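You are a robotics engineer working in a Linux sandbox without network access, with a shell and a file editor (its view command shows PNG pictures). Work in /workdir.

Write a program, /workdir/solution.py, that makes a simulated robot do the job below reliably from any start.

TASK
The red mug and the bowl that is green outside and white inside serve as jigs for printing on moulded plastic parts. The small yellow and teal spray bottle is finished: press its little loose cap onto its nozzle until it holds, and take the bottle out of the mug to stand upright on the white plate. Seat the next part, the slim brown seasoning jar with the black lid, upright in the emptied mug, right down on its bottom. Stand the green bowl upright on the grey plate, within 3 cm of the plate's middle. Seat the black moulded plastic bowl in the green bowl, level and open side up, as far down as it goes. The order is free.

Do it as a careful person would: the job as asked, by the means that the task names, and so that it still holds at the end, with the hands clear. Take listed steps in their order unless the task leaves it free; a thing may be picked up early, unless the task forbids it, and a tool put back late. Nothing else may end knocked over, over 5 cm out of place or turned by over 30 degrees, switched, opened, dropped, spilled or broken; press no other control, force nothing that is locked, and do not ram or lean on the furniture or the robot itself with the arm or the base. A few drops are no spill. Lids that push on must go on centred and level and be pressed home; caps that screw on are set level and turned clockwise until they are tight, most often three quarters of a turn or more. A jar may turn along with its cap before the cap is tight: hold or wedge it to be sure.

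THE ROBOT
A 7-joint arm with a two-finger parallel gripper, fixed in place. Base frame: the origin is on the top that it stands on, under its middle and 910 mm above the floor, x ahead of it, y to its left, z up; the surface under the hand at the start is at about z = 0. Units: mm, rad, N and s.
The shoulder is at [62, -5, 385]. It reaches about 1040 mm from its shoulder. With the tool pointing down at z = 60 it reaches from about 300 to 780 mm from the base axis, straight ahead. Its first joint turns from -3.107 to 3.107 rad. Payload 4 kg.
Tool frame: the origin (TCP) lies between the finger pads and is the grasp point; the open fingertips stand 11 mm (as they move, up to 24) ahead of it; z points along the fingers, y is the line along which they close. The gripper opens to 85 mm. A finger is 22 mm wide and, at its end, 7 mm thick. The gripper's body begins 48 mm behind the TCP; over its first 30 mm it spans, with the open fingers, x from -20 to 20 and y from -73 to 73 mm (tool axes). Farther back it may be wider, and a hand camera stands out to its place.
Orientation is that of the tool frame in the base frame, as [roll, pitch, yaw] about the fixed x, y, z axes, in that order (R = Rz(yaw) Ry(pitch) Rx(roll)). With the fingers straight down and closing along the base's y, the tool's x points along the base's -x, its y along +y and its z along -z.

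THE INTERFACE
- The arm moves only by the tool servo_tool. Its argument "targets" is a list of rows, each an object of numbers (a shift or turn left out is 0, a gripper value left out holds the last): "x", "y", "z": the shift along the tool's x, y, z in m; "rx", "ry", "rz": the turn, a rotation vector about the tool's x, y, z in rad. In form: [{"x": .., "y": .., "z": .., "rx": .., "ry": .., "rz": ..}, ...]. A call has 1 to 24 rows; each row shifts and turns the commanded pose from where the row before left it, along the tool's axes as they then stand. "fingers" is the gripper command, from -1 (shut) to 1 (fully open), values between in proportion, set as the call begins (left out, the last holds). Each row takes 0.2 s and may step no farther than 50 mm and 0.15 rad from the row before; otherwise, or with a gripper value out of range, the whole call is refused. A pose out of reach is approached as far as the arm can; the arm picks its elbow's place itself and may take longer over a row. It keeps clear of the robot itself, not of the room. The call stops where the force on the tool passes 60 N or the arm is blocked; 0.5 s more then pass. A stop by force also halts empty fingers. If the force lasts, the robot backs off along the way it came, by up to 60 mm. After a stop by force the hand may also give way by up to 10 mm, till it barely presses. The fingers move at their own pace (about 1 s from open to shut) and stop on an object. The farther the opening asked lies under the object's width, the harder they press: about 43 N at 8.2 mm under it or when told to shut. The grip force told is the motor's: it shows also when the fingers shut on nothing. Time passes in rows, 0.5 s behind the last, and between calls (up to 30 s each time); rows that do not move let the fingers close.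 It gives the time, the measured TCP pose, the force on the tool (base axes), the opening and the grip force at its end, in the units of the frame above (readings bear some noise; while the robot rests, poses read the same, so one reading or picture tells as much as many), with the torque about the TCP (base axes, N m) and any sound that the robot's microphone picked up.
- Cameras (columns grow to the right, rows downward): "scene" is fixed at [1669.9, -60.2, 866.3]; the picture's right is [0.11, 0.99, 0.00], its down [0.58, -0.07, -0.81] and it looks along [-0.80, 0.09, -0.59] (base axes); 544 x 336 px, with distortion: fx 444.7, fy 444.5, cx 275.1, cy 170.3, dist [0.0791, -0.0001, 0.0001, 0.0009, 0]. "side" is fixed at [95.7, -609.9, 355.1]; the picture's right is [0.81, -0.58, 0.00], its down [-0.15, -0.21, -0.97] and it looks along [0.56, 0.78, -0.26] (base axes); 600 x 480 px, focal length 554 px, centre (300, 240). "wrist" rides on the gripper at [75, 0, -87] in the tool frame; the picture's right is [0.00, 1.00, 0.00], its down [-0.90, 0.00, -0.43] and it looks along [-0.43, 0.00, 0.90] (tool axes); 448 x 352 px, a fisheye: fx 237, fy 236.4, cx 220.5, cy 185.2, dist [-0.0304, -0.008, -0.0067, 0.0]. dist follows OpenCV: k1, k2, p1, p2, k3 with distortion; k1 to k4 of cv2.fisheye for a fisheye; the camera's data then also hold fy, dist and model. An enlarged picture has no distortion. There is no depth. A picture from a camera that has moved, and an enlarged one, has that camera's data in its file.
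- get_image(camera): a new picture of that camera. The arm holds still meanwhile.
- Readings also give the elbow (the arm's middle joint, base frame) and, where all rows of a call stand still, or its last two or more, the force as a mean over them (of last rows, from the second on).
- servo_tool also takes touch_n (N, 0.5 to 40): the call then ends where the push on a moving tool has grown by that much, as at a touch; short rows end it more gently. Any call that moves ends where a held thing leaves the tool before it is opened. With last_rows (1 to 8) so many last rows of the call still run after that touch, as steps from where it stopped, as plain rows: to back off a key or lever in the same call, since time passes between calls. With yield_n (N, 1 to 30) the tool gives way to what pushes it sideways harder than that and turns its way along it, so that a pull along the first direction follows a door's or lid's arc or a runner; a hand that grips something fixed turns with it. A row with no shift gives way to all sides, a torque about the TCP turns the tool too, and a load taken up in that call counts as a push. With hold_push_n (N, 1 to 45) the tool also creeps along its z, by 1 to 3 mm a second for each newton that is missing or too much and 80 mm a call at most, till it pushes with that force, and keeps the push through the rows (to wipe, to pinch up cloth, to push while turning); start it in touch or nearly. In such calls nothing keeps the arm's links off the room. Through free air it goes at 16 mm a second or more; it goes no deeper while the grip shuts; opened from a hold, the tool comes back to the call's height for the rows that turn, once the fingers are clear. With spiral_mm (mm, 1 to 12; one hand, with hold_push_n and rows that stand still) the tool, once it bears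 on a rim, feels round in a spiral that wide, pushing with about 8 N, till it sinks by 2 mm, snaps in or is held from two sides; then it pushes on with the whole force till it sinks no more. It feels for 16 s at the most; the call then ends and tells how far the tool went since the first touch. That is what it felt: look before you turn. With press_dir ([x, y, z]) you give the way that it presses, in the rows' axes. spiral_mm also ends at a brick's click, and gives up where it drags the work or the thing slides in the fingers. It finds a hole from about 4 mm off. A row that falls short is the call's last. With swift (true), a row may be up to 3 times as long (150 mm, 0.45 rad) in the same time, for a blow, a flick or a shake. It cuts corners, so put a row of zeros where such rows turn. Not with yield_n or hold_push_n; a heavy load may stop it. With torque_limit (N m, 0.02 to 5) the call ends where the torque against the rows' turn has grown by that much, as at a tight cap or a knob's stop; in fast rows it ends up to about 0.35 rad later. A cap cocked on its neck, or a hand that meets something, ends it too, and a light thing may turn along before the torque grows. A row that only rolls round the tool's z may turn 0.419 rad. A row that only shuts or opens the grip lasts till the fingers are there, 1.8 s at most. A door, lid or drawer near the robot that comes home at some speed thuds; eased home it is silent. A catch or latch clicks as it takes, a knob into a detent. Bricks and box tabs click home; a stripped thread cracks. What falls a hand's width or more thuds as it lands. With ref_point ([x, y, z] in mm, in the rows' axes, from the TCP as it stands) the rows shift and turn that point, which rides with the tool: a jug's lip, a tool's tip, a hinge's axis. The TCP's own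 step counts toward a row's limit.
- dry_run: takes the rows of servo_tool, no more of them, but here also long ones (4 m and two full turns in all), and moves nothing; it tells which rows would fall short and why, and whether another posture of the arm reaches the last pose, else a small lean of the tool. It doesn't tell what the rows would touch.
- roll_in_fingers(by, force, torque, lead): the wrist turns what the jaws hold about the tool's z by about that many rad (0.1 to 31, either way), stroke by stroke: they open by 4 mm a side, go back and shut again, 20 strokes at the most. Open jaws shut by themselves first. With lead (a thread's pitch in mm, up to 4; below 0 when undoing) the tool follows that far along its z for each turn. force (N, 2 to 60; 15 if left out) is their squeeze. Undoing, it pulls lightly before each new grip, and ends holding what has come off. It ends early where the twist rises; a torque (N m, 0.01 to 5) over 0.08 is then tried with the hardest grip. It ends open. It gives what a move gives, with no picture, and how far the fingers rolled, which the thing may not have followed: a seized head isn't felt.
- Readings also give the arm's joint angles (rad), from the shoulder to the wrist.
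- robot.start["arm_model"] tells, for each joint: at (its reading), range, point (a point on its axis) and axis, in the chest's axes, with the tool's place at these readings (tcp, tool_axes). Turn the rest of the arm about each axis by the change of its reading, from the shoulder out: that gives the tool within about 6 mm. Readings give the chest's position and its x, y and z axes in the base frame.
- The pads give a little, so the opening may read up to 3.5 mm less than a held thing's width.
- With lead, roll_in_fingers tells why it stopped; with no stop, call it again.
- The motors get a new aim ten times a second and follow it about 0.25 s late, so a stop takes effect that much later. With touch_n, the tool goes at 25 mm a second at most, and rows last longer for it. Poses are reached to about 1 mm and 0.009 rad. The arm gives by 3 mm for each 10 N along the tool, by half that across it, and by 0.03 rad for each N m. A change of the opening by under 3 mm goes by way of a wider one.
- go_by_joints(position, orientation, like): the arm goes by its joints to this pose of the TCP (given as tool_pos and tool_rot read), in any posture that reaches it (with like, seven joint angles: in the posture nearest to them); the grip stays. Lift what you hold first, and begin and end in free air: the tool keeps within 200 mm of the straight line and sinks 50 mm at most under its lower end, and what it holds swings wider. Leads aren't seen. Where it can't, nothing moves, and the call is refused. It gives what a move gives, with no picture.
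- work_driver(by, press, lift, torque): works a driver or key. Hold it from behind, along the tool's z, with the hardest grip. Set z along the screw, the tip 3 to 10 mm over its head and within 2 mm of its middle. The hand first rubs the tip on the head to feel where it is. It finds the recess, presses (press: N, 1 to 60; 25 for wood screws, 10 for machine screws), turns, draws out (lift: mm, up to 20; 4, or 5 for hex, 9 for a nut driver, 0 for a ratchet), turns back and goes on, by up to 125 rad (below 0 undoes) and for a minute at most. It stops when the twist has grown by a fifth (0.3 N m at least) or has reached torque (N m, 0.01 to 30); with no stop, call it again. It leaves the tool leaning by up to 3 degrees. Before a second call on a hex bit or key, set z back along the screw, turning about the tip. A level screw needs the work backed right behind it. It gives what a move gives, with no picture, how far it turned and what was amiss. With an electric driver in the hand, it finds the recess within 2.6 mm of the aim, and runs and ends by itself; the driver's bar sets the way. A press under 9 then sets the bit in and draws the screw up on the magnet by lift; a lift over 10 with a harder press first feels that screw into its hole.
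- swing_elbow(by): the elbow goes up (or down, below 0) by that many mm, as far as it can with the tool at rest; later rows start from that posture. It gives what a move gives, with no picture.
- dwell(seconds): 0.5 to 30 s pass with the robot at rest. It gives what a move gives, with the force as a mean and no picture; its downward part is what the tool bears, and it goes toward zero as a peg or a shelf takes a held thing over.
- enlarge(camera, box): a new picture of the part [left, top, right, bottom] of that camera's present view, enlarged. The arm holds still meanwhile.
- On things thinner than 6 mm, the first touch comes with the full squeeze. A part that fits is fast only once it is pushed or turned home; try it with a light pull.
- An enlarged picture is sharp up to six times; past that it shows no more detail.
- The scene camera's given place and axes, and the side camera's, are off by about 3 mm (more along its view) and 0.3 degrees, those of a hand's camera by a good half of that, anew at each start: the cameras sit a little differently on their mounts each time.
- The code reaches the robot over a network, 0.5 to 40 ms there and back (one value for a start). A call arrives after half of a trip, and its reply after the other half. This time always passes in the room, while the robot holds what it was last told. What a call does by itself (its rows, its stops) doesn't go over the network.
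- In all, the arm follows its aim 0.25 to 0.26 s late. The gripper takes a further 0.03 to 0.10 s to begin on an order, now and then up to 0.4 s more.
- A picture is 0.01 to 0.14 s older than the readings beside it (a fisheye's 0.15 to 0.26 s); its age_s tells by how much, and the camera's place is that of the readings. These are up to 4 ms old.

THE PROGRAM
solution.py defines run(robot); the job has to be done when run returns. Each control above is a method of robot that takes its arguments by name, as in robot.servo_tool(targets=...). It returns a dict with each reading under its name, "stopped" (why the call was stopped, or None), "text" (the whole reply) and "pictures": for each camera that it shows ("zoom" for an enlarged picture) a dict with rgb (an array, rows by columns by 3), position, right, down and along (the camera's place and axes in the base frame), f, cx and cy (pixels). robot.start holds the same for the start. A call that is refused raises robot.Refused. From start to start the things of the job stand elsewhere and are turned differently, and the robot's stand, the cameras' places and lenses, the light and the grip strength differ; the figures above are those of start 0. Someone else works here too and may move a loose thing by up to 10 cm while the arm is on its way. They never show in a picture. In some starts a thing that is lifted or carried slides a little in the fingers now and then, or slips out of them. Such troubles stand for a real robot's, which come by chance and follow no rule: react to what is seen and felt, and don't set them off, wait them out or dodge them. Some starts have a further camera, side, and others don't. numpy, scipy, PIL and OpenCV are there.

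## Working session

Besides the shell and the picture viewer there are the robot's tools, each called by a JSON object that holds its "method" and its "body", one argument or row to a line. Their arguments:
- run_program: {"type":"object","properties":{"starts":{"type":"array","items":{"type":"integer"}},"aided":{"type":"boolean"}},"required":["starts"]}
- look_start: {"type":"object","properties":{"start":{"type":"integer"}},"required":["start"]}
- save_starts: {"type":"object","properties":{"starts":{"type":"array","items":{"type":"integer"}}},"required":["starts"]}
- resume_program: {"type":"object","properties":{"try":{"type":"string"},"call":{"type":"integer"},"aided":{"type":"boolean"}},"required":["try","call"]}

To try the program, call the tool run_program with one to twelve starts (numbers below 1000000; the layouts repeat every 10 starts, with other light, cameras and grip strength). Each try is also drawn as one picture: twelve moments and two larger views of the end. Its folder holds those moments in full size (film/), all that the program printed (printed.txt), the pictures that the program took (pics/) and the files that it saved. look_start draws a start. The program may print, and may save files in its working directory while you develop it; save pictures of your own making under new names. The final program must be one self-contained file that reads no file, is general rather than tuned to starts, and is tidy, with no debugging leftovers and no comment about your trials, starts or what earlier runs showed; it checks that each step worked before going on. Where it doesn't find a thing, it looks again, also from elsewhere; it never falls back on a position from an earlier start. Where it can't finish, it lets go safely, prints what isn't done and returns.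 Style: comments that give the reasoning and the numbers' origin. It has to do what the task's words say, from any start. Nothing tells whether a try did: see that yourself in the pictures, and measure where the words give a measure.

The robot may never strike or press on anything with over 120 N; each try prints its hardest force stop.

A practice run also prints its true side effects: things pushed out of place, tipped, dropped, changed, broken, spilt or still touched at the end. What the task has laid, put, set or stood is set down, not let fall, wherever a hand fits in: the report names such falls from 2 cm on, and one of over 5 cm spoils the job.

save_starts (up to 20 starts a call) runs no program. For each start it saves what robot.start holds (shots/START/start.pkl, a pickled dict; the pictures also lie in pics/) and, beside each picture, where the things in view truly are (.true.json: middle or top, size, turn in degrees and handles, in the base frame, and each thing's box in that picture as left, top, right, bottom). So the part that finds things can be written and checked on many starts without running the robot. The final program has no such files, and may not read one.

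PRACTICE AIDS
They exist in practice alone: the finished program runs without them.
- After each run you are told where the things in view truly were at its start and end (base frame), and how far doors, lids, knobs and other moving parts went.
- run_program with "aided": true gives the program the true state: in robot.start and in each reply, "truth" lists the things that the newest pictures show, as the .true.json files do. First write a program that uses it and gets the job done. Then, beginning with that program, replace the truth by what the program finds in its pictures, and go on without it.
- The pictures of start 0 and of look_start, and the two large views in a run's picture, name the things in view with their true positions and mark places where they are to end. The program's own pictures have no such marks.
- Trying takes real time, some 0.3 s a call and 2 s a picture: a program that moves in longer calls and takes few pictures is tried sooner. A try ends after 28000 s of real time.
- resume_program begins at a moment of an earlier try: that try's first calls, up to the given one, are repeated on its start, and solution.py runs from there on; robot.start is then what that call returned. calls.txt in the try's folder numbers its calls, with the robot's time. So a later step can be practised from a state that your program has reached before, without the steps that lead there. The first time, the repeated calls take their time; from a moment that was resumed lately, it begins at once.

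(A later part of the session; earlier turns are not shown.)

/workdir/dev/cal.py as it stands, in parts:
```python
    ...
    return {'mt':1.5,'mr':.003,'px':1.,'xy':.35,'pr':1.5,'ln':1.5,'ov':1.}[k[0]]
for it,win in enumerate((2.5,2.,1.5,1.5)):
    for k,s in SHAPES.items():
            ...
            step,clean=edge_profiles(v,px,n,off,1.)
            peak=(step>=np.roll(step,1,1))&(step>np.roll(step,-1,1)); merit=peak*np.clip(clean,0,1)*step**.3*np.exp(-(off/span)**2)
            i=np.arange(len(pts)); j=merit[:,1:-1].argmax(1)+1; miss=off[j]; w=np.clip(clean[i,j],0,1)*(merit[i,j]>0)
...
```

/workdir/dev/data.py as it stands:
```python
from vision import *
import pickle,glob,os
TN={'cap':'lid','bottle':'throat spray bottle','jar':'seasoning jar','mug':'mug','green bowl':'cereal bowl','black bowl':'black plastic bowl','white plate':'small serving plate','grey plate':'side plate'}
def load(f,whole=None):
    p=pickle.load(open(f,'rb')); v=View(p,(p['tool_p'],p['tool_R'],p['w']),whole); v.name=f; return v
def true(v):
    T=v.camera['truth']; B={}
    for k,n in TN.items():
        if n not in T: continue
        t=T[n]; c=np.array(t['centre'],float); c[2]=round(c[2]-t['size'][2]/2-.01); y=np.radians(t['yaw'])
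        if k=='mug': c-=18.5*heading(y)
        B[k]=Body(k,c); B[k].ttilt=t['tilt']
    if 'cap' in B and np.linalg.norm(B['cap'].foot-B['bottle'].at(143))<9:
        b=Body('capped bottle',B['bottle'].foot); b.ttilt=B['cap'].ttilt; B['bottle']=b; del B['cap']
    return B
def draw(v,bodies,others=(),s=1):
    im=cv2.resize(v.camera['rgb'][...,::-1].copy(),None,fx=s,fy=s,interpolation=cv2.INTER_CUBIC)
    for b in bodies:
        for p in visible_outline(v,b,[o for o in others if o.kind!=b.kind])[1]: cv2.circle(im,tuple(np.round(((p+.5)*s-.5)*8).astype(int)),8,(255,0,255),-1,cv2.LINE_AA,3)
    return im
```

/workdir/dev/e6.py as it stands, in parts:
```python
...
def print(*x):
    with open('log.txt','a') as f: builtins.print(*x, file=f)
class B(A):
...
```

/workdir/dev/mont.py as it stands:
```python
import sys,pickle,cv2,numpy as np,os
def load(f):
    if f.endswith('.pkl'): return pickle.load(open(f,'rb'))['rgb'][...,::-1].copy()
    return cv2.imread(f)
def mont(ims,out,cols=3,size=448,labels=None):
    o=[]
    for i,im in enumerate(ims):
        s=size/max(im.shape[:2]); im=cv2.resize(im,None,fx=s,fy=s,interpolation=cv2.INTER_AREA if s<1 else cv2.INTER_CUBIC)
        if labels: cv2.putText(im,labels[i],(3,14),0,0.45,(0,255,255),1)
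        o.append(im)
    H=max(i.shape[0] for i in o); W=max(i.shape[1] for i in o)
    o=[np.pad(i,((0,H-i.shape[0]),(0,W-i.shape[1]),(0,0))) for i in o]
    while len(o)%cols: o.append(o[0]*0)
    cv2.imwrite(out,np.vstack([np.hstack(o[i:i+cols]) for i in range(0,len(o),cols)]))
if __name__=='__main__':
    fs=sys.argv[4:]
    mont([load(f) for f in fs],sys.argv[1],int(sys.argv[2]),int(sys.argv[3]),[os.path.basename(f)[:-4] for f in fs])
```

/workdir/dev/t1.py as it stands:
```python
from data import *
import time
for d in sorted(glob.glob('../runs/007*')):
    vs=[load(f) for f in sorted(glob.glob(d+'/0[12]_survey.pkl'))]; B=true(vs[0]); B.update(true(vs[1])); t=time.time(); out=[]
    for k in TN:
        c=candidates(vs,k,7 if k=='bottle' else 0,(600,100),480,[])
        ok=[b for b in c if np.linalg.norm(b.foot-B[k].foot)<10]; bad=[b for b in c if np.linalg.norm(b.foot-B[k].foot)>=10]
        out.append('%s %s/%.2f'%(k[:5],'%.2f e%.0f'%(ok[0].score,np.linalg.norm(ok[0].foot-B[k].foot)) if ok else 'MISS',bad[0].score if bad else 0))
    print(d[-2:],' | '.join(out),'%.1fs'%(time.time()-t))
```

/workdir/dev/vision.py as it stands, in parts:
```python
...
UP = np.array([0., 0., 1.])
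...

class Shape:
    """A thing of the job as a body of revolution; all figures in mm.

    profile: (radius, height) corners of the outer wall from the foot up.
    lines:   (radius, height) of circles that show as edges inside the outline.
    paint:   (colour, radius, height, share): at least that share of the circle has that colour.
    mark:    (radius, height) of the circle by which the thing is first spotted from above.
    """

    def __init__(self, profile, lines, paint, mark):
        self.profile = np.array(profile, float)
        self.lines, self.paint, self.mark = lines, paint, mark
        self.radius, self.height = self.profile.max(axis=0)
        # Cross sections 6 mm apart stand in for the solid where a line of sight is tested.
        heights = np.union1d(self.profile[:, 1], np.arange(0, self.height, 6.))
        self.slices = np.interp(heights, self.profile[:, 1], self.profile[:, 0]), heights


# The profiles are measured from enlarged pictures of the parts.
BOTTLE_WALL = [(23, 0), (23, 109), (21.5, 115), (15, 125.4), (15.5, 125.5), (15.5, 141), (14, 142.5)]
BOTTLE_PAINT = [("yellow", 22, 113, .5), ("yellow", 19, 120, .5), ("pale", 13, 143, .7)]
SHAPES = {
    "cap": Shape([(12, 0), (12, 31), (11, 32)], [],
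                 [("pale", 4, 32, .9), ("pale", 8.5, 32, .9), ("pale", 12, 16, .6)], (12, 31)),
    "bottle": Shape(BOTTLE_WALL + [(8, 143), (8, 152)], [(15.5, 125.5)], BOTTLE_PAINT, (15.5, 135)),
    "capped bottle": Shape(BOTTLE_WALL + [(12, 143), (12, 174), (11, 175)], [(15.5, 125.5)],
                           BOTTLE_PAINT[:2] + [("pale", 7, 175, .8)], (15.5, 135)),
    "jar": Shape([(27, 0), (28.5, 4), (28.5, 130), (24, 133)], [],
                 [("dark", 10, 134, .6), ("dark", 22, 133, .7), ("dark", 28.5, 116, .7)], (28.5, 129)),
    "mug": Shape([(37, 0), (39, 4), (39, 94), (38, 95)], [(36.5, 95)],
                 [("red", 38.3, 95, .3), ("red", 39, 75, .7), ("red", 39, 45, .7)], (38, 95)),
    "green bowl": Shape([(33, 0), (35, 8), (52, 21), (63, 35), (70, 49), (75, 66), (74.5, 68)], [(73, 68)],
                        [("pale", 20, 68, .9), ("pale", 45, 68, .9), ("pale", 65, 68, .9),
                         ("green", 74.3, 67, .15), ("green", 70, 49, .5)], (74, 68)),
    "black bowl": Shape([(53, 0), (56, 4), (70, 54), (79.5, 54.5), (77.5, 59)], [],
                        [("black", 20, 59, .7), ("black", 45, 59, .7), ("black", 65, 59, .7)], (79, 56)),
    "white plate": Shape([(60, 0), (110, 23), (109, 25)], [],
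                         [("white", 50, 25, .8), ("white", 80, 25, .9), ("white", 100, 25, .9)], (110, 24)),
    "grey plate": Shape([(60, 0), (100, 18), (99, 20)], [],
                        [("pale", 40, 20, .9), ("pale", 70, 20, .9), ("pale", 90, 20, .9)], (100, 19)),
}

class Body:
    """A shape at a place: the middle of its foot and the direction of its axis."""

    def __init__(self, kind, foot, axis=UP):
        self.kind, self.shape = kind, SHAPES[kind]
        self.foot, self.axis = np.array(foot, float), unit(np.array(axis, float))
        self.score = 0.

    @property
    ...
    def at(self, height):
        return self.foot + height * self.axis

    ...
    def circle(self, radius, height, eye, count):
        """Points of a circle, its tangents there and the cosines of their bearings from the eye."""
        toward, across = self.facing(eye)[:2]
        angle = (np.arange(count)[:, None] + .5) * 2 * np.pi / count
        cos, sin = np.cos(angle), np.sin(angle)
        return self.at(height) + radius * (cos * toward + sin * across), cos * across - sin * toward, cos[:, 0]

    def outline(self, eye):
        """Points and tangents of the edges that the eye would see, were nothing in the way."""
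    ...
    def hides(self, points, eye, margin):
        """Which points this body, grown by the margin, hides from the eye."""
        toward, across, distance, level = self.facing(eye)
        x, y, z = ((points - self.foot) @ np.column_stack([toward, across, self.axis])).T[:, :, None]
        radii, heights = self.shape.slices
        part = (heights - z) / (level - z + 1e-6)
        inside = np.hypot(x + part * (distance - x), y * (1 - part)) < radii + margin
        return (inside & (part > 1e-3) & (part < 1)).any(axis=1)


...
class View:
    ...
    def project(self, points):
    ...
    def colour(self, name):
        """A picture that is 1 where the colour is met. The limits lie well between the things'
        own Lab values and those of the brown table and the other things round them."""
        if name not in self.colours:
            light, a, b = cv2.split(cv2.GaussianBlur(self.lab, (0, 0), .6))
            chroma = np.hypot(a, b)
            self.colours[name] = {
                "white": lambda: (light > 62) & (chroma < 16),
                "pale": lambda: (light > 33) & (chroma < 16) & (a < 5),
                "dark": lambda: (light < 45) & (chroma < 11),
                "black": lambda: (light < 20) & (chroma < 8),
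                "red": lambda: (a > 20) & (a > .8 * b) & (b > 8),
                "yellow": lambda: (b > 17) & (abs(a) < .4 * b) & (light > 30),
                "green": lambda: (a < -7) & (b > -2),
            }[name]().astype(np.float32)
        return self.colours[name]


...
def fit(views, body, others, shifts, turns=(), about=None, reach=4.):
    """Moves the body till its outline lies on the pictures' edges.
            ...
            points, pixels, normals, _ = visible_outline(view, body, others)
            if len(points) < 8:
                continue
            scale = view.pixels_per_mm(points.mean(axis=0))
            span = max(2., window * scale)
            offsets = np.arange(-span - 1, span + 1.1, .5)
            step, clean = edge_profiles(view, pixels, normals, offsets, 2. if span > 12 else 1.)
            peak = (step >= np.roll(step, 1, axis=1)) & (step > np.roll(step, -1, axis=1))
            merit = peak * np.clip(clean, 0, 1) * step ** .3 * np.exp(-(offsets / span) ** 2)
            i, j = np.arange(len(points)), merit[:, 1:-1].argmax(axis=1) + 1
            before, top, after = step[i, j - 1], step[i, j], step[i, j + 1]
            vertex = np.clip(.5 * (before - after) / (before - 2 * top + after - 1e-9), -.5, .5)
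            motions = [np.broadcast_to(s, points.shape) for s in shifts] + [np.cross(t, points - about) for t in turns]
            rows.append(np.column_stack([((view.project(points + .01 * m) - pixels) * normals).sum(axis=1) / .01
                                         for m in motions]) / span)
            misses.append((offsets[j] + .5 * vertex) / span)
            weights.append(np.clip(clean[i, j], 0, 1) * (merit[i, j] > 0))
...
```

```bash
cd /workdir/dev && python3 - <<'E'
from data import *
from mont import mont
s=SHAPES['black bowl']; SHAPES['black bowl']=Shape([(54.5,0),(56.5,3.5),(70,52.9),(81,53),(77.8,60)],[],s.paint,s.mark)
ims=[];lab=[]
for st,n in ((23,'29_black_set_z'),(20,'25_black_z'),(26,'26_black_near'),(26,'28_green'),(20,'20_green_far'),(27,'27_black_held')):
    f=glob.glob('../runs/007_start%d/*%s.pkl'%(st,n[3:]))[-1]
    v=load(f); B=true(v); b=B['black bowl']; T=v.camera['truth']['black plastic bowl']
    b=Body('black bowl',np.array(T['centre'])-29.5*UP)
    r=fit([v],b,[],np.eye(3)*3,np.eye(3)[:2]*.06,b.at(29.5),reach=8)
    print(n,T['centre'],T['tilt'],r.at(29.5).round(1),np.degrees(r.tilt).round(1),r.axis.round(3),r.score)
    v.camera['rgb']=(255*(v.camera['rgb']/255)**.5).astype(np.uint8)
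    im=draw(v,[r],[],2); px=v.project(r.circle(85,55,v.eye,30)[0])*2; x0,y0=np.maximum(px.min(0).astype(int)-30,0); x1,y1=px.max(0).astype(int)+30
    ims.append(im[y0:y1,x0:x1]); lab.append(n)
mont(ims,'/tmp/m.png',3,620,lab)
E
```

```text
29_black_set_z [854.0, -78.0, 64.0] 3 [854.3 -75.4  68.9] 4.1 [ 0.058 -0.042  0.997] 0.9485976573169411
25_black_z [712.0, 257.0, 30.0] 0 [710.5 256.7  30.4] 3.1 [-0.026  0.047  0.999] 0.764702598889693
26_black_near [716.0, 263.0, 30.0] 0 [713.4 264.7  37.2] 0.5 [ 0.007 -0.005  1.   ] 0.9181937697934666
28_green [888.0, 6.0, 117.0] 4 [888.1   9.3 119.4] 4.0 [ 0.051 -0.048  0.998] 0.8497983753493885
20_green_far [712.0, 257.0, 30.0] 0 [712.9 257.2  35.9] 1.1 [-0.019  0.002  1.   ] 0.9395631981629122
27_black_held [717.0, 311.0, 113.0] 4 [714.9 312.5 112.5] 4.5 [ 0.078 -0.001  0.997] 0.876695957603217
```

View /tmp/m.png

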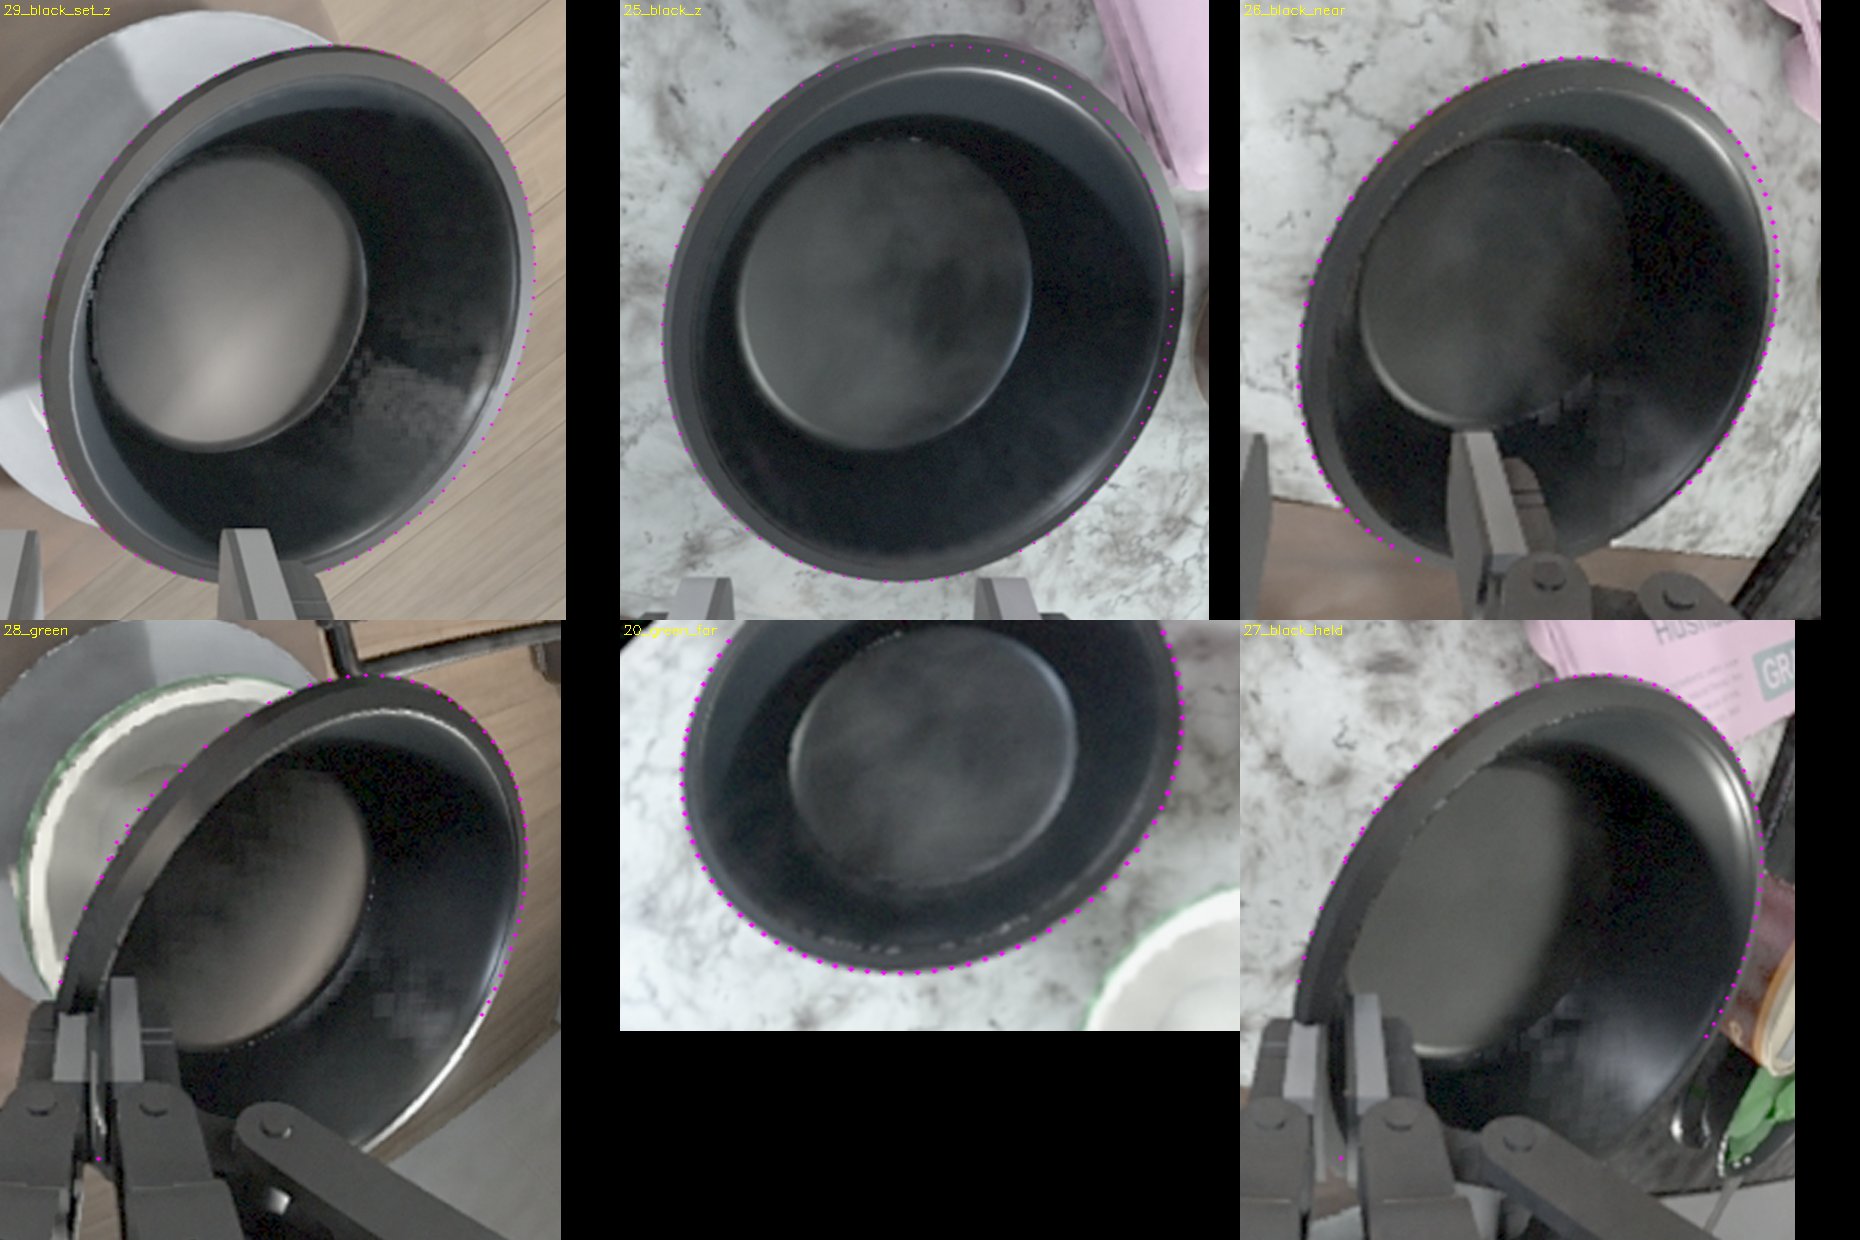

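```bash
cd /workdir/dev && sed -i 's/\[(53, 0), (56, 4), (70, 54), (79.5, 54.5), (77.5, 59)\]/[(54.5, 0), (56.5, 3.5), (70, 51), (83, 53), (81, 59)]/' vision.py && sed -i 's/step\*\*.3/step**.8/; s/enumerate((2.5,2.,1.5,1.5))/enumerate((3.5,2.5,2.))/' cal.py && time python3 cal.py
```

```text
0 {'cap': 0.84, 'bottle': 0.77, 'jar': 0.83, 'mug': 0.72, 'green bowl': 0.78, 'black bowl': 0.88, 'grey plate': 0.87, 'white plate': 0.85, 'capped bottle': 0.65}
1 {'cap': 0.61, 'bottle': 0.6, 'jar': 0.76, 'mug': 0.7, 'green bowl': 0.72, 'black bowl': 0.79, 'grey plate': 0.72, 'white plate': 0.74, 'capped bottle': 0.51}
2 {'cap': 0.57, 'bottle': 0.5, 'jar': 0.72, 'mug': 0.69, 'green bowl': 0.63, 'black bowl': 0.74, 'grey plate': 0.64, 'white plate': 0.66, 'capped bottle': 0.46}
px [np.float64(-0.04), np.float64(-0.35), np.float64(0.46), np.float64(0.2)]
20 [-0.32  0.22  0.85] [-0.03 -0.09  0.01]
21 [ 0.42  0.73 -0.97] [-0.13 -0.05  0.15]
23 [-0.28 -0.66 -0.25] [-0.16 -0.02  0.03]
24 [0.67 0.62 0.08] [-0.06 -0.15  0.05]
25 [1.73 0.38 0.39] [-0.23 -0.2  -0.03]
26 [0.06 1.09 1.83] [ 0.19 -0.04  0.07]
27 [-0.03  1.01  1.  ] [0.15 0.04 0.16]
28 [-0.21 -0.76  0.39] [-0.22  0.    0.04]
cap [(12.1, -0.5), (12.1, 31.0), (11.0, 32.0)] lines [] oval [-0.05 -0.05  0.5  -0.01]
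     sd [(0.1, 0.6), (0.1, 0.4), (1.5, 1.5)]
bottle [(23.8, 0.0), (23.2, 108.4), (21.5, 115.1), (15.4, 124.8), (15.5, 125.0), (15.3, 139.6), (13.7, 142.3), (8.0, 143.1), (8.1, 151.6)] lines [(15.5, 125.1)] oval [-0.05 -0.04  0.11 -0.02]
     sd [(1.2, 1.5), (0.2, 1.0), (0.5, 1.4), (0.2, 0.6), (0.2, 0.6), (0.2, 0.6), (0.9, 1.3), (0.4, 1.5), (0.3, 0.7)]
capped bottle [(23.0, 0.0), (23.0, 108.7), (21.3, 114.9), (15.5, 125.1), (15.6, 125.1), (15.3, 140.6), (14.0, 142.5), (12.3, 143.4), (12.1, 174.0), (11.2, 175.4)] lines [(15.6, 125.1)] oval [0. 0. 0. 0.]
     sd [(0.5, 1.5), (0.2, 0.9), (0.5, 1.4), (0.1, 0.6), (0.2, 0.7), (0.2, 1.1), (1.5, 1.5), (0.2, 1.4), (0.2, 0.5), (1.4, 1.2)]
jar [(26.5, 0.2), (28.5, 6.0), (28.2, 129.5), (24.1, 133.3)] lines [] oval [ 0.08  0.06 -0.03 -0.36]
     sd [(0.4, 0.7), (0.1, 0.8), (0.1, 0.3), (1.2, 1.0)]
mug [(37.1, 1.5), (38.6, 4.8), (39.1, 93.6), (38.2, 95.4)] lines [(37.0, 95.4)] oval [-0.06  0.19  0.34 -0.  ]
     sd [(0.6, 0.9), (0.1, 0.4), (0.1, 0.3), (0.6, 0.7)]
green bowl [(33.0, -0.0), (35.0, 8.0), (52.4, 20.7), (64.9, 34.8), (70.7, 47.5), (74.7, 65.3), (74.4, 66.8)] lines [(73.8, 67.1)] oval [ 0.11  0.1   0.52 -0.29]
     sd [(1.2, 1.3), (1.5, 1.5), (1.1, 1.2), (0.6, 1.1), (0.4, 1.1), (0.1, 0.6), (0.2, 0.4)]
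black bowl [(55.5, -0.2), (56.5, 3.5), (70.4, 50.9), (82.7, 53.4), (81.0, 58.2)] lines [] oval [-0.09  0.14  0.36  0.24]
     sd [(0.5, 0.6), (0.7, 1.4), (1.4, 1.5), (0.0, 0.2), (0.2, 0.3)]
white plate [(60.0, 0.0), (110.1, 23.8), (110.0, 24.6)] lines [] oval [-0.17 -0.21  0.2   0.01]
     sd [(1.5, 1.5), (0.1, 0.2), (0.2, 0.4)]
grey plate [(60.0, 0.0), (100.0, 18.1), (98.9, 20.5)] lines [] oval [-0.19 -0.23  0.03 -0.18]
     sd [(1.5, 1.5), (0.1, 0.2), (0.4, 0.7)]
real	1m47.224s
user	1m44.165s
sys	0m3.370s
```

```bash
cd /workdir && grep -h -A9 "^plan black" runs/009_start3[123]/log.txt | cut -c1-230; grep -h -A9 "^plan green" runs/009_start31/log.txt | cut -c1-230; cat runs/009_start31/calls.txt | head -12; python3 - <<'E'
import pickle
s=pickle.load(open('shots/0/start.pkl','rb'))
print({k:v for k,v in s.items() if k not in('pictures','text','truth')})
E
```

```text
plan black 48.60373659840454 [-154.78618157 -199.11972438    0.        ] -1 25.0 23.603736598404538
move [763.   54.8 215. ] err [ 0.1 -3.2 -2.1] rot [ 0.008 -0.009  0.005] F [ 0.2  0.3 -0.6] w 30.5   
move [648.7 277.2 215. ] err [-0.3 -2.9  1. ] rot [ 0.003 -0.003  0.005] F [-0.5 -0.3  0.1] w 36.4   
move [635.8 271.1 122.1] err [-0.9 -0.2 -0.5] rot [ 0.008 -0.     0.003] F [-0.3  0.2 -0.9] w 36.4   
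move [648.7 277.2  69. ] err [ 0.3 -1.1  0.2] rot [ 0.006 -0.001  0.003] F [-0.3 -0.8 -0.4] w 36.4   
grip 0 6.0 23.1 [0.5 0.6 3. ] [0.1, -0.25, 0.01] [649.5 276.3  70.2]
move [648.7 277.2 159. ] err [ 0.4 -1.7  0.2] rot [0.005 0.001 0.001] F [-0.5  0.2 -0.3] w 5.1   inhand [-0. 60. 62.] tilt 4
move [774.9  34.9 159. ] err [0.  0.3 0.8] rot [ 0.008 -0.005  0.009] F [ 0.6  0.4 -0.9] w 5.1   inhand [-0. 60. 62.] tilt 4
   !!! MOVED cereal bowl [841.0, 12.0, 40.0] [848.0, 11.0, 40.0] 0 t 108.4 tool [776.6  35.1 106.3]
move [774.9  34.9  89. ] err [ 1.7  0.2 17.3] rot [ 0.005 -0.014  0.011] F [ 1.  -0.5  0.6] w 5.1 stopped in row 2: the force on the tool changed by as much as was aske  inhand [ 0. 60. 61.] tilt 3
--
plan black 48.60373659840454 [-156.37918602 -199.30889022    0.        ] -1 25.0 23.603736598404538
move [811.7  52.8 215. ] err [0.1 0.1 0.7] rot [ 0.002  0.003 -0.003] F [ 1.1 -1.  -0.1] w 29.8   
move [697.9 279.  215. ] err [0.7 0.1 0.1] rot [-0.    -0.004  0.002] F [-0.3  0.   0.3] w 36.8   
move [684.8 273.2 122.1] err [ 0.9  0.4 -0.2] rot [-0.    -0.004 -0.   ] F [-0.4 -1.   0.5] w 36.8   
move [697.9 279.   69. ] err [ 0.  -0.1  0.3] rot [-0.001 -0.002 -0.   ] F [-0.3  0.3  0.9] w 36.8   
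grip 0 5.4 21.9 [ 0.8 -0.3  2. ] [0.06, -0.17, -0.07] [698.6 278.7  70.4]
move [697.9 279.  159. ] err [1.3 0.5 0.8] rot [-0.001 -0.002 -0.   ] F [ 0.   0.1 -0.3] w 5.4   inhand [ 1. 59. 62.] tilt 4
move [822.9  33.1 159. ] err [ 0.4  0.4 -0.1] rot [0.005 0.004 0.   ] F [-0.1  0.4 -0.7] w 4.6   inhand [ 2. 59. 63.] tilt 5
   !!! MOVED cereal bowl [889.0, 10.0, 40.0] [897.0, 10.0, 40.0] 0 t 115.7 tool [825.3  33.2 106.8]
move [822.9  33.1  89. ] err [ 2.4  0.1 17.8] rot [-0.    -0.007  0.   ] F [-0.2  0.5 -0.6] w 5.1 stopped in row 2: the force on the tool changed by as much as was aske  inhand [ 1. 60. 61.] tilt 3
--
plan black 47.90560489760681 [-158.4870406   144.52859089    0.        ] -1 25.0 22.905604897606803
move [786.3 -16.8 215. ] err [3.1 0.8 1.2] rot [-0.003 -0.003  0.   ] F [ 0.2  0.3 -0.4] w 29.6   
move [646.9 231.3 215. ] err [-0.2  3.3 -1.5] rot [-0.004 -0.001  0.002] F [0.2 0.9 0.3] w 36.7   
move [633.6 226.1 122.1] err [-0.1  1.7 -3.4] rot [ 0.001 -0.002  0.002] F [ 0.3  0.3 -0.1] w 36.7   
move [646.9 231.3  69. ] err [-1.5  3.  -3.8] rot [-0.  0. -0.] F [ 0.2 -0.5 -0.3] w 36.7   
   !!! MOVED black plastic bowl [712.0, 257.0, 30.0] [713.0, 265.0, 30.0] 1 t 108.4 tool [646.5 234.3  67.2]
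grip 0 4.5 36.0 [0.1 0.1 2.1] [0.11, -0.34, -0.08] [646.5 234.3  67.2]
move [646.9 231.3 159. ] err [ 0.8  1.1 -0.1] rot [-0.001  0.002 -0.   ] F [0.3 0.  0.9] w 3.5   inhand [ 5. 59. 58.] tilt 5
move [786.  -34.4 159. ] err [-0.4 -0.1 -3. ] rot [-0.002 -0.003  0.004] F [-0.1  1.1 -0.1] w 3.5   inhand [ 5. 59. 58.] tilt 4
   !!! MOVED cereal bowl [843.0, -75.0, 40.0] [850.0, -73.0, 40.0] 0 t 115.5 tool [786.6 -34.  103. ]
plan green 47.90560489760681 [-165.79323388 -209.26547897    0.        ] -1 25.0 22.905604897606803
move [680.6 -19.4 217.4] err [ 0.  -1.7 -0.6] rot [ 0.009 -0.005  0.002] F [-0.4  0.2  0.3] w 85.2   
move [778.7 182.  215. ] err [-0.9  1.9  1.8] rot [ 0.01  -0.003  0.005] F [ 1.2 -0.3  0.3] w 36.0   
move [764.9 178.5 119.1] err [-1.8  2.4  1.5] rot [ 0.012 -0.002  0.001] F [ 0.  -0.1 -1.1] w 36.0   
move [778.7 182.   66. ] err [-1.2  3.4  1.5] rot [ 0.012 -0.002  0.001] F [ 0.1 -1.   0.6] w 36.0   
grip 0 10.1 24.6 [ 1.  -0.9  0.1] [-0.05, 0.03, -0.08] [777.7 185.1  67.7]
move [778.7 182.  116. ] err [-2.1  2.4  2. ] rot [0.004 0.006 0.003] F [ 0.2 -0.8 -4.2] w 10.1   inhand [ 0. 61. 56.] tilt 4
move [775.9  45.9 116. ] err [-0.7  1.   2.1] rot [ 0.007 -0.007  0.012] F [-0.2  0.1 -2.9] w 10.1   inhand [-0. 61. 56.] tilt 3
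move [775.9  45.9  57. ] err [-0.5  1.9 17.7] rot [ 0.004 -0.016  0.004] F [-0.3  1.1 -1.5] w 9.3 stopped in row 2: the force on the tool changed by as much as was aske  inhand [ 0. 63. 54.] tilt 0
grip 30 30.5 0.0 [0.4 0.4 0.3] [-0.02, 0.01, 0.04] [774.7  47.7  75. ]
1 7.8 s go_by_joints
2 9.1 s servo_tool
3 9.1 s get_image
4 10.5 s servo_tool
5 12.1 s servo_tool
6 12.9 s servo_tool
7 14.7 s servo_tool
8 16.0 s servo_tool
9 18.9 s servo_tool
10 20.3 s servo_tool
11 21.0 s servo_tool
12 22.3 s servo_tool
{'stopped': None, 't': 0.0, 'tool_pos': [537.4, -82.2, 317.4], 'tool_rot': [3.142, 0.0, -3.141], 'ft_force': [0.0, 0.2, -0.1], 'torque': [-0.01, 0.01, -0.03], 'gripper_width': 85.2, 'grasp_force': 0.0, 'joint angles': [0.374, 0.602, 0.904, 1.529, -0.489, 1.25, -2.539], 'elbow': [288.7, 80.1, 726.3], 'chest position': [-0.1, 0.1, 384.8], 'chest axes': [[1.0, 0.0, 0.0], [0.0, 1.0, 0.0], [0.0, 0.0, 1.0]], 'arm_model': {'at': [0.3735, 0.60144, 0.90443, 1.52908, -0.48799, 1.24948, -2.5398], 'range': [[-3.05433, 3.05433], [-2.19911, 2.19911], [-3.05433, 3.05433], [0.03491, 2.53073], [-3.05433, 3.05433], [-2.04204, 2.04204], [-3.05433, 3.05433]], 'point': [[60.0, 0.0, -128.3], [62.0, -5.0, 0.0], [175.1, 32.5, 173.5], [288.4, 81.1, 344.1], [453.9, -25.6, 275.6], [536.9, -82.4, 242.2], [537.2, -82.3, 74.8]], 'axis': [[0.0, 0.0, 1.0], [-0.3648, 0.9311, 0.0], [-0.5269, -0.2065, -0.8245], [0.378, 0.8119, -0.4449], [-0.7826, 0.5369, 0.315], [0.5658, 0.8246, 0.0002], [-0.0008, 0.0004, 1.0]], 'slides': [False, False, False, False, False, False, False], 'tcp': [537.3, -82.3, -67.3], 'tool_axes': [[-1.0, -0.0004, -0.0008], [-0.0004, 1.0, -0.0004], [0.0008, -0.0004, -1.0]]}}
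```

```bash
cd /workdir
ls runs/007_start20/pics | head -8; cat runs/007_start20/pics/*_zoom.json | head -30; df -h /workdir | tail -1; python3 - <<'E'
import json,glob,numpy as np
for s in range(10):
    T={}
    for f in glob.glob('shots/%d/pics/*.true.json'%s)+glob.glob('shots/%d/*.true.json'%s):
        j=json.load(open(f)); j=j.get('things',j) if isinstance(j,dict) else j
        for t in j:
            if t['name']=='lid' and t['centre'][1]>480: continue
            T[t['name']]=t
    print(s,[(n[:5],[int(x) for x in T[n]['centre'][:2]],int(T[n]['yaw'])) for n in ['lid','throat spray bottle','mug','seasoning jar','cereal bowl','black plastic bowl','small serving plate','side plate','salt canister'] if n in T])
E
```

```text
000_scene.json
000_scene.png
000_side.json
000_side.png
000_wrist.json
000_wrist.png
004_wrist.json
004_wrist.png
{"position": [737.2, 85.5, 177.0], "right": [0.5027, -0.8644, -0.0037], "down": [-0.7787, -0.4547, 0.4323], "along": [-0.3754, -0.2144, -0.9017], "f": 771.6, "cx": 238.5, "cy": 196.9, "age_s": 0.191}{"position": [753.0, -68.7, 310.6], "right": [-0.0021, -1.0, -0.0024], "down": [-0.9014, 0.0009, 0.433], "along": [-0.4329, 0.003, -0.9014], "f": 495.9, "cx": 222.4, "cy": 155.5, "age_s": 0.188}{"position": [752.9, -68.6, 308.3], "right": [0.0002, -1.0, -0.0009], "down": [-0.9093, -0.0005, 0.4163], "along": [-0.4163, 0.0007, -0.9093], "f": 794.2, "cx": 214.5, "cy": 209.5, "age_s": 0.183}{"position": [654.5, 88.4, 268.6], "right": [0.0005, -1.0, -0.0006], "down": [-0.909, -0.0006, 0.4167], "along": [-0.4167, 0.0003, -0.909], "f": 789.4, "cx": 221.8, "cy": 211.4, "age_s": 0.187}{"position": [736.5, 207.0, 296.4], "right": [0.9456, 0.1794, 0.2713], "down": [0.0519, -0.9067, 0.4187], "along": [0.3211, -0.3818, -0.8666], "f": 490.6, "cx": 141.4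, "cy": 328.2, "age_s": 0.185}{"position": [739.9, 205.4, 202.9], "right": [0.9473, 0.1764, 0.2671], "down": [0.0521, -0.9083, 0.4152], "along": [0.3159, -0.3795, -0.8696], "f": 104.4, "cx": 223.8, "cy": 223.8, "age_s": 0.174}{"position": [785.2, 84.8, 299.0], "right": [0.8091, -0.523, 0.2677], "down": [-0.587, -0.6997, 0.4073], "along": [-0.0258, -0.4867, -0.8732], "f": 448.6, "cx": 96.0, "cy": 313.2, "age_s": 0.187}{"position": [595.7, 290.8, 294.7], "right": [0.8944, 0.3542, 0.2732], "down": [0.2205, -0.8805, 0.4196], "along": [0.3892, -0.315, -0.8656], "f": 484.3, "cx": 153.1, "cy": 331.1, "age_s": 0.191}{"position": [595.7, 291.6, 237.6], "right": [0.8947, 0.355, 0.2709], "down": [0.2216, -0.8797, 0.4208], "along": [0.3876, -0.3165, -0.8658], "f": 104.4, "cx": 223.8, "cy": 223.8, "age_s": 0.2}{"position": [767.0, 72.0, 300.1], "right": [0.8871, -0.3752, 0.2688], "down": [-0.4579, -0.7888, 0.4101], "along": [0.0582, -0.487, -0.8715], "f": 448.1, "cx": 94.0, "cy": 322.8, "age_s": 0.18}/dev/vda        252G  1.9G   80G   3% /
0 [('lid', [670, 50], 0), ('throa', [680, -70], 0), ('mug', [680, -88], -90), ('seaso', [582, 88], 87), ('cerea', [850, 150], 0), ('black', [712, 257], 0), ('small', [464, -74], 4), ('side ', [840, -40], 0)]
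1 [('throa', [680, -20], 0), ('mug', [680, -38], -90), ('seaso', [528, 200], -132), ('cerea', [850, 200], 0), ('black', [712, 307], 0), ('small', [499, -11], -99), ('side ', [840, 10], 0)]
2 [('throa', [730, -20], 0), ('mug', [730, -38], -90), ('seaso', [604, 231], -104), ('cerea', [900, 200], 0), ('black', [762, 307], 0), ('small', [335, -17], -172), ('side ', [890, 10], 0)]
3 [('throa', [680, -70], 0), ('mug', [680, -88], -90), ('seaso', [542, 189], -143), ('cerea', [850, 150], 0), ('black', [712, 257], 0), ('small', [475, -20], -91), ('side ', [849, -79], 90)]
4 [('throa', [630, -20], 0), ('mug', [630, -38], -90), ('seaso', [500, 175], -167), ('cerea', [800, 200], 0), ('black', [662, 307], 0), ('small', [452, -18], -180), ('side ', [790, 10], 0)]
5 [('lid', [670, 100], 0), ('throa', [680, -20], 0), ('mug', [680, -38], -90), ('seaso', [503, 263], -59), ('cerea', [850, 200], 0), ('black', [712, 307], 0), ('small', [409, 10], 73), ('side ', [840, 10], 0)]
6 [('throa', [730, -20], 0), ('mug', [730, -38], -90), ('seaso', [542, 266], -110), ('cerea', [900, 200], 0), ('black', [716, 263], 89), ('small', [361, 8], -170), ('side ', [890, 10], 0)]
7 [('lid', [670, 100], 0), ('throa', [680, -20], 0), ('mug', [680, -38], -90), ('seaso', [536, 235], -150), ('cerea', [850, 200], 0), ('black', [712, 307], 0), ('small', [442, 39], 92), ('side ', [840, 10], 0)]
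8 [('lid', [670, 100], 0), ('throa', [680, -20], 0), ('mug', [680, -38], -90), ('seaso', [531, 176], 128), ('cerea', [850, 200], 0), ('black', [712, 307], 0), ('small', [510, 10], 0), ('side ', [840, 10], 0)]
9 [('lid', [720, 100], 0), ('throa', [730, -20], 0), ('mug', [730, -38], -90), ('seaso', [544, 177], 126), ('cerea', [900, 200], 0), ('black', [719, 253], 4), ('small', [494, 1], -177), ('side ', [890, 10], 0)]
```

```bash
cd /workdir/dev && python3 - <<'E'
s=open('vision.py').read()
a=s.index('class Shape:'); b=s.index('class Body:')
new='''class Shape:
    """A thing of the job as a body of revolution; all figures in mm.

    profile: (radius, height) corners of the outer wall from the foot up.
    lines:   (radius, height) of circles that show as edges inside the outline.
    paint:   (colour, radius, height, share): at least that share of the circle has that colour.
    mark:    (radius, height) of the circle by which the thing is first spotted from above.
    handle:  (radius, height) of the room that a handle may take up, whichever way it points.
    """

    def __init__(self, profile, lines, paint, mark, handle=(0, 0)):
        self.profile = np.array(profile, float)
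        self.lines, self.paint, self.mark = lines, paint, mark
        self.radius, self.height = self.profile.max(axis=0)
        # Cross sections 6 mm apart stand in for the solid, for lines of sight and for clearances.
        self.heights = np.union1d(self.profile[:, 1], np.arange(0, self.height, 6.))
        self.radii = np.interp(self.heights, self.profile[:, 1], self.profile[:, 0])
        self.girths = np.maximum(self.radii, handle[0] * (self.heights < handle[1]))


# The profiles are measured from enlarged pictures of the parts.
BOTTLE_WALL = [(23, 0), (23, 108.5), (21.4, 115), (15.4, 124.9), (15.5, 125), (15.3, 140.3), (14, 142.4)]
BOTTLE_PAINT = [("yellow", 22, 113, .45), ("yellow", 19, 120, .5), ("pale", 13, 143, .7)]
SHAPES = {
    "cap": Shape([(12, 0), (12.1, 31), (11, 32)], [],
                 [("pale", 4, 32, .9), ("pale", 8.5, 32, .7), ("pale", 12, 16, .55)], (12, 31)),
    "bottle": Shape(BOTTLE_WALL + [(8, 143), (8.1, 152)], [(15.5, 125)], BOTTLE_PAINT, (15.5, 135)),
    "capped bottle": Shape(BOTTLE_WALL + [(12, 143.5), (12.1, 174), (11, 175)], [(15.5, 125)],
                           BOTTLE_PAINT[:2] + [("pale", 7, 175, .8)], (15.5, 135)),
    "jar": Shape([(26.5, 0), (28.5, 6), (28.3, 129.5), (24, 133)], [],
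                 [("dark", 10, 134, .6), ("dark", 22, 133, .7), ("dark", 28.5, 116, .7)], (28.5, 129)),
    "mug": Shape([(37, 0), (38.6, 4.5), (39.1, 93.6), (38.2, 95.3)], [(36.7, 95.2)],
                 [("red", 39, 80, .55), ("red", 39, 45, .6)], (38, 95), handle=(77, 85)),
    "green bowl": Shape([(33, 0), (35, 8), (52.5, 21), (65, 35), (70.7, 47.5), (74.8, 65.3), (74.4, 67)],
                        [(73.7, 67)], [("pale", 20, 67, .9), ("pale", 65, 67, .9), ("green", 70.7, 47, .35)],
                        (74, 67)),
    "black bowl": Shape([(55, 0), (56.5, 3.5), (70, 51), (82.7, 53.4), (81, 58.3)], [],
                        [("black", 45, 58, .7), ("black", 65, 58, .7)], (82, 56)),
    "white plate": Shape([(60, 0), (110.1, 23.7), (109.8, 24.6)], [],
                         [("white", 80, 25, .8), ("white", 100, 25, .8)], (110, 24)),
    "grey plate": Shape([(60, 0), (100, 18.1), (99, 20.3)], [],
                        [("grey", 70, 20, .8), ("grey", 90, 20, .8)], (100, 19)),
}


'''
s=s[:a]+new+s[b:]
s=s.replace('''        radii, heights = self.shape.slices
        part = (heights - z) / (level - z + 1e-6)
        inside = np.hypot(x + part * (distance - x), y * (1 - part)) < radii + margin
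        return (inside & (part > 1e-3) & (part < 1)).any(axis=1)
''','''        part = (self.shape.heights - z) / (level - z + 1e-6)
        inside = np.hypot(x + part * (distance - x), y * (1 - part)) < self.shape.radii + margin
        return (inside & (part > 1e-3) & (part < 1)).any(axis=1)

    def distances(self, points):
        """How far each point is from this body, a handle included."""
        along = (points - self.foot) @ self.axis
        out = np.linalg.norm(points - self.foot - along[:, None] * self.axis, axis=1)
        return np.hypot(np.maximum(out[:, None] - self.shape.girths, 0),
                        along[:, None] - self.shape.heights).min(axis=1)

    def balls(self):
        """Middles, radii and drops of three discs that span the body, for a passage over it."""
''' .split('\n    def balls')[0])
s=s.replace('''                "white": lambda: (light > 62) & (chroma < 16),
                "pale": lambda: (light > 33) & (chroma < 16) & (a < 5),
''','''                "white": lambda: (light > 52) & (chroma < 16),
                "pale": lambda: (light > 28) & (chroma < 16) & (a < 5),
                "grey": lambda: (light > 14) & (light < 85) & (a < 4) & (b < 3) & (chroma < 12),
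''')
s=s.replace("step ** .3 *","step ** .6 *")
open('vision.py','w').write(s)
E
python3 t1.py
```

```text
20 cap 0.89 e3/0.34 | bottl 0.57 e2/0.14 | jar 0.69 e2/0.30 | mug 0.74 e4/0.10 | green 0.92 e5/0.30 | black 0.90 e4/0.45 | white 0.98 e2/0.45 | grey  0.95 e4/0.36 12.5s
21 cap 0.47 e2/0.59 | bottl 0.58 e3/0.17 | jar 0.61 e1/0.29 | mug 0.66 e3/0.54 | green MISS/0.94 | black 0.67 e3/0.71 | white 0.91 e3/0.57 | grey  0.54 e4/0.84 13.1s
23 cap 0.86 e3/0.27 | bottl 0.57 e2/0.13 | jar 0.75 e2/0.29 | mug 0.75 e3/0.12 | green 0.91 e2/0.46 | black 0.88 e2/0.43 | white 0.98 e2/0.37 | grey  0.93 e4/0.36 12.3s
24 cap 0.85 e3/0.48 | bottl 0.64 e2/0.27 | jar 0.65 e2/0.20 | mug 0.81 e4/0.05 | green 0.94 e6/0.54 | black 0.84 e3/0.45 | white 0.97 e2/0.41 | grey  0.96 e5/0.39 11.9s
25 cap 0.88 e4/0.42 | bottl 0.58 e3/0.26 | jar 0.71 e2/0.32 | mug 0.79 e3/0.04 | green 0.93 e4/0.45 | black 0.88 e4/0.44 | white 0.98 e4/0.40 | grey  0.95 e4/0.34 11.5s
26 cap 0.80 e6/0.39 | bottl 0.59 e4/0.12 | jar 0.75 e1/0.24 | mug 0.78 e3/0.03 | green MISS/0.92 | black 0.93 e6/0.51 | white 0.97 e0/0.40 | grey  0.90 e8/0.43 11.7s
27 cap 0.89 e4/0.40 | bottl 0.60 e1/0.24 | jar 0.64 e0/0.20 | mug 0.77 e2/0.04 | green 0.94 e6/0.46 | black 0.87 e4/0.43 | white 0.99 e0/0.42 | grey  0.95 e6/0.39 11.9s
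28 cap 0.91 e2/0.35 | bottl 0.58 e2/0.14 | jar 0.58 e2/0.18 | mug 0.77 e1/0.03 | green 0.89 e2/0.48 | black 0.86 e3/0.37 | white 0.98 e2/0.52 | grey  0.91 e2/0.39 11.7s
```

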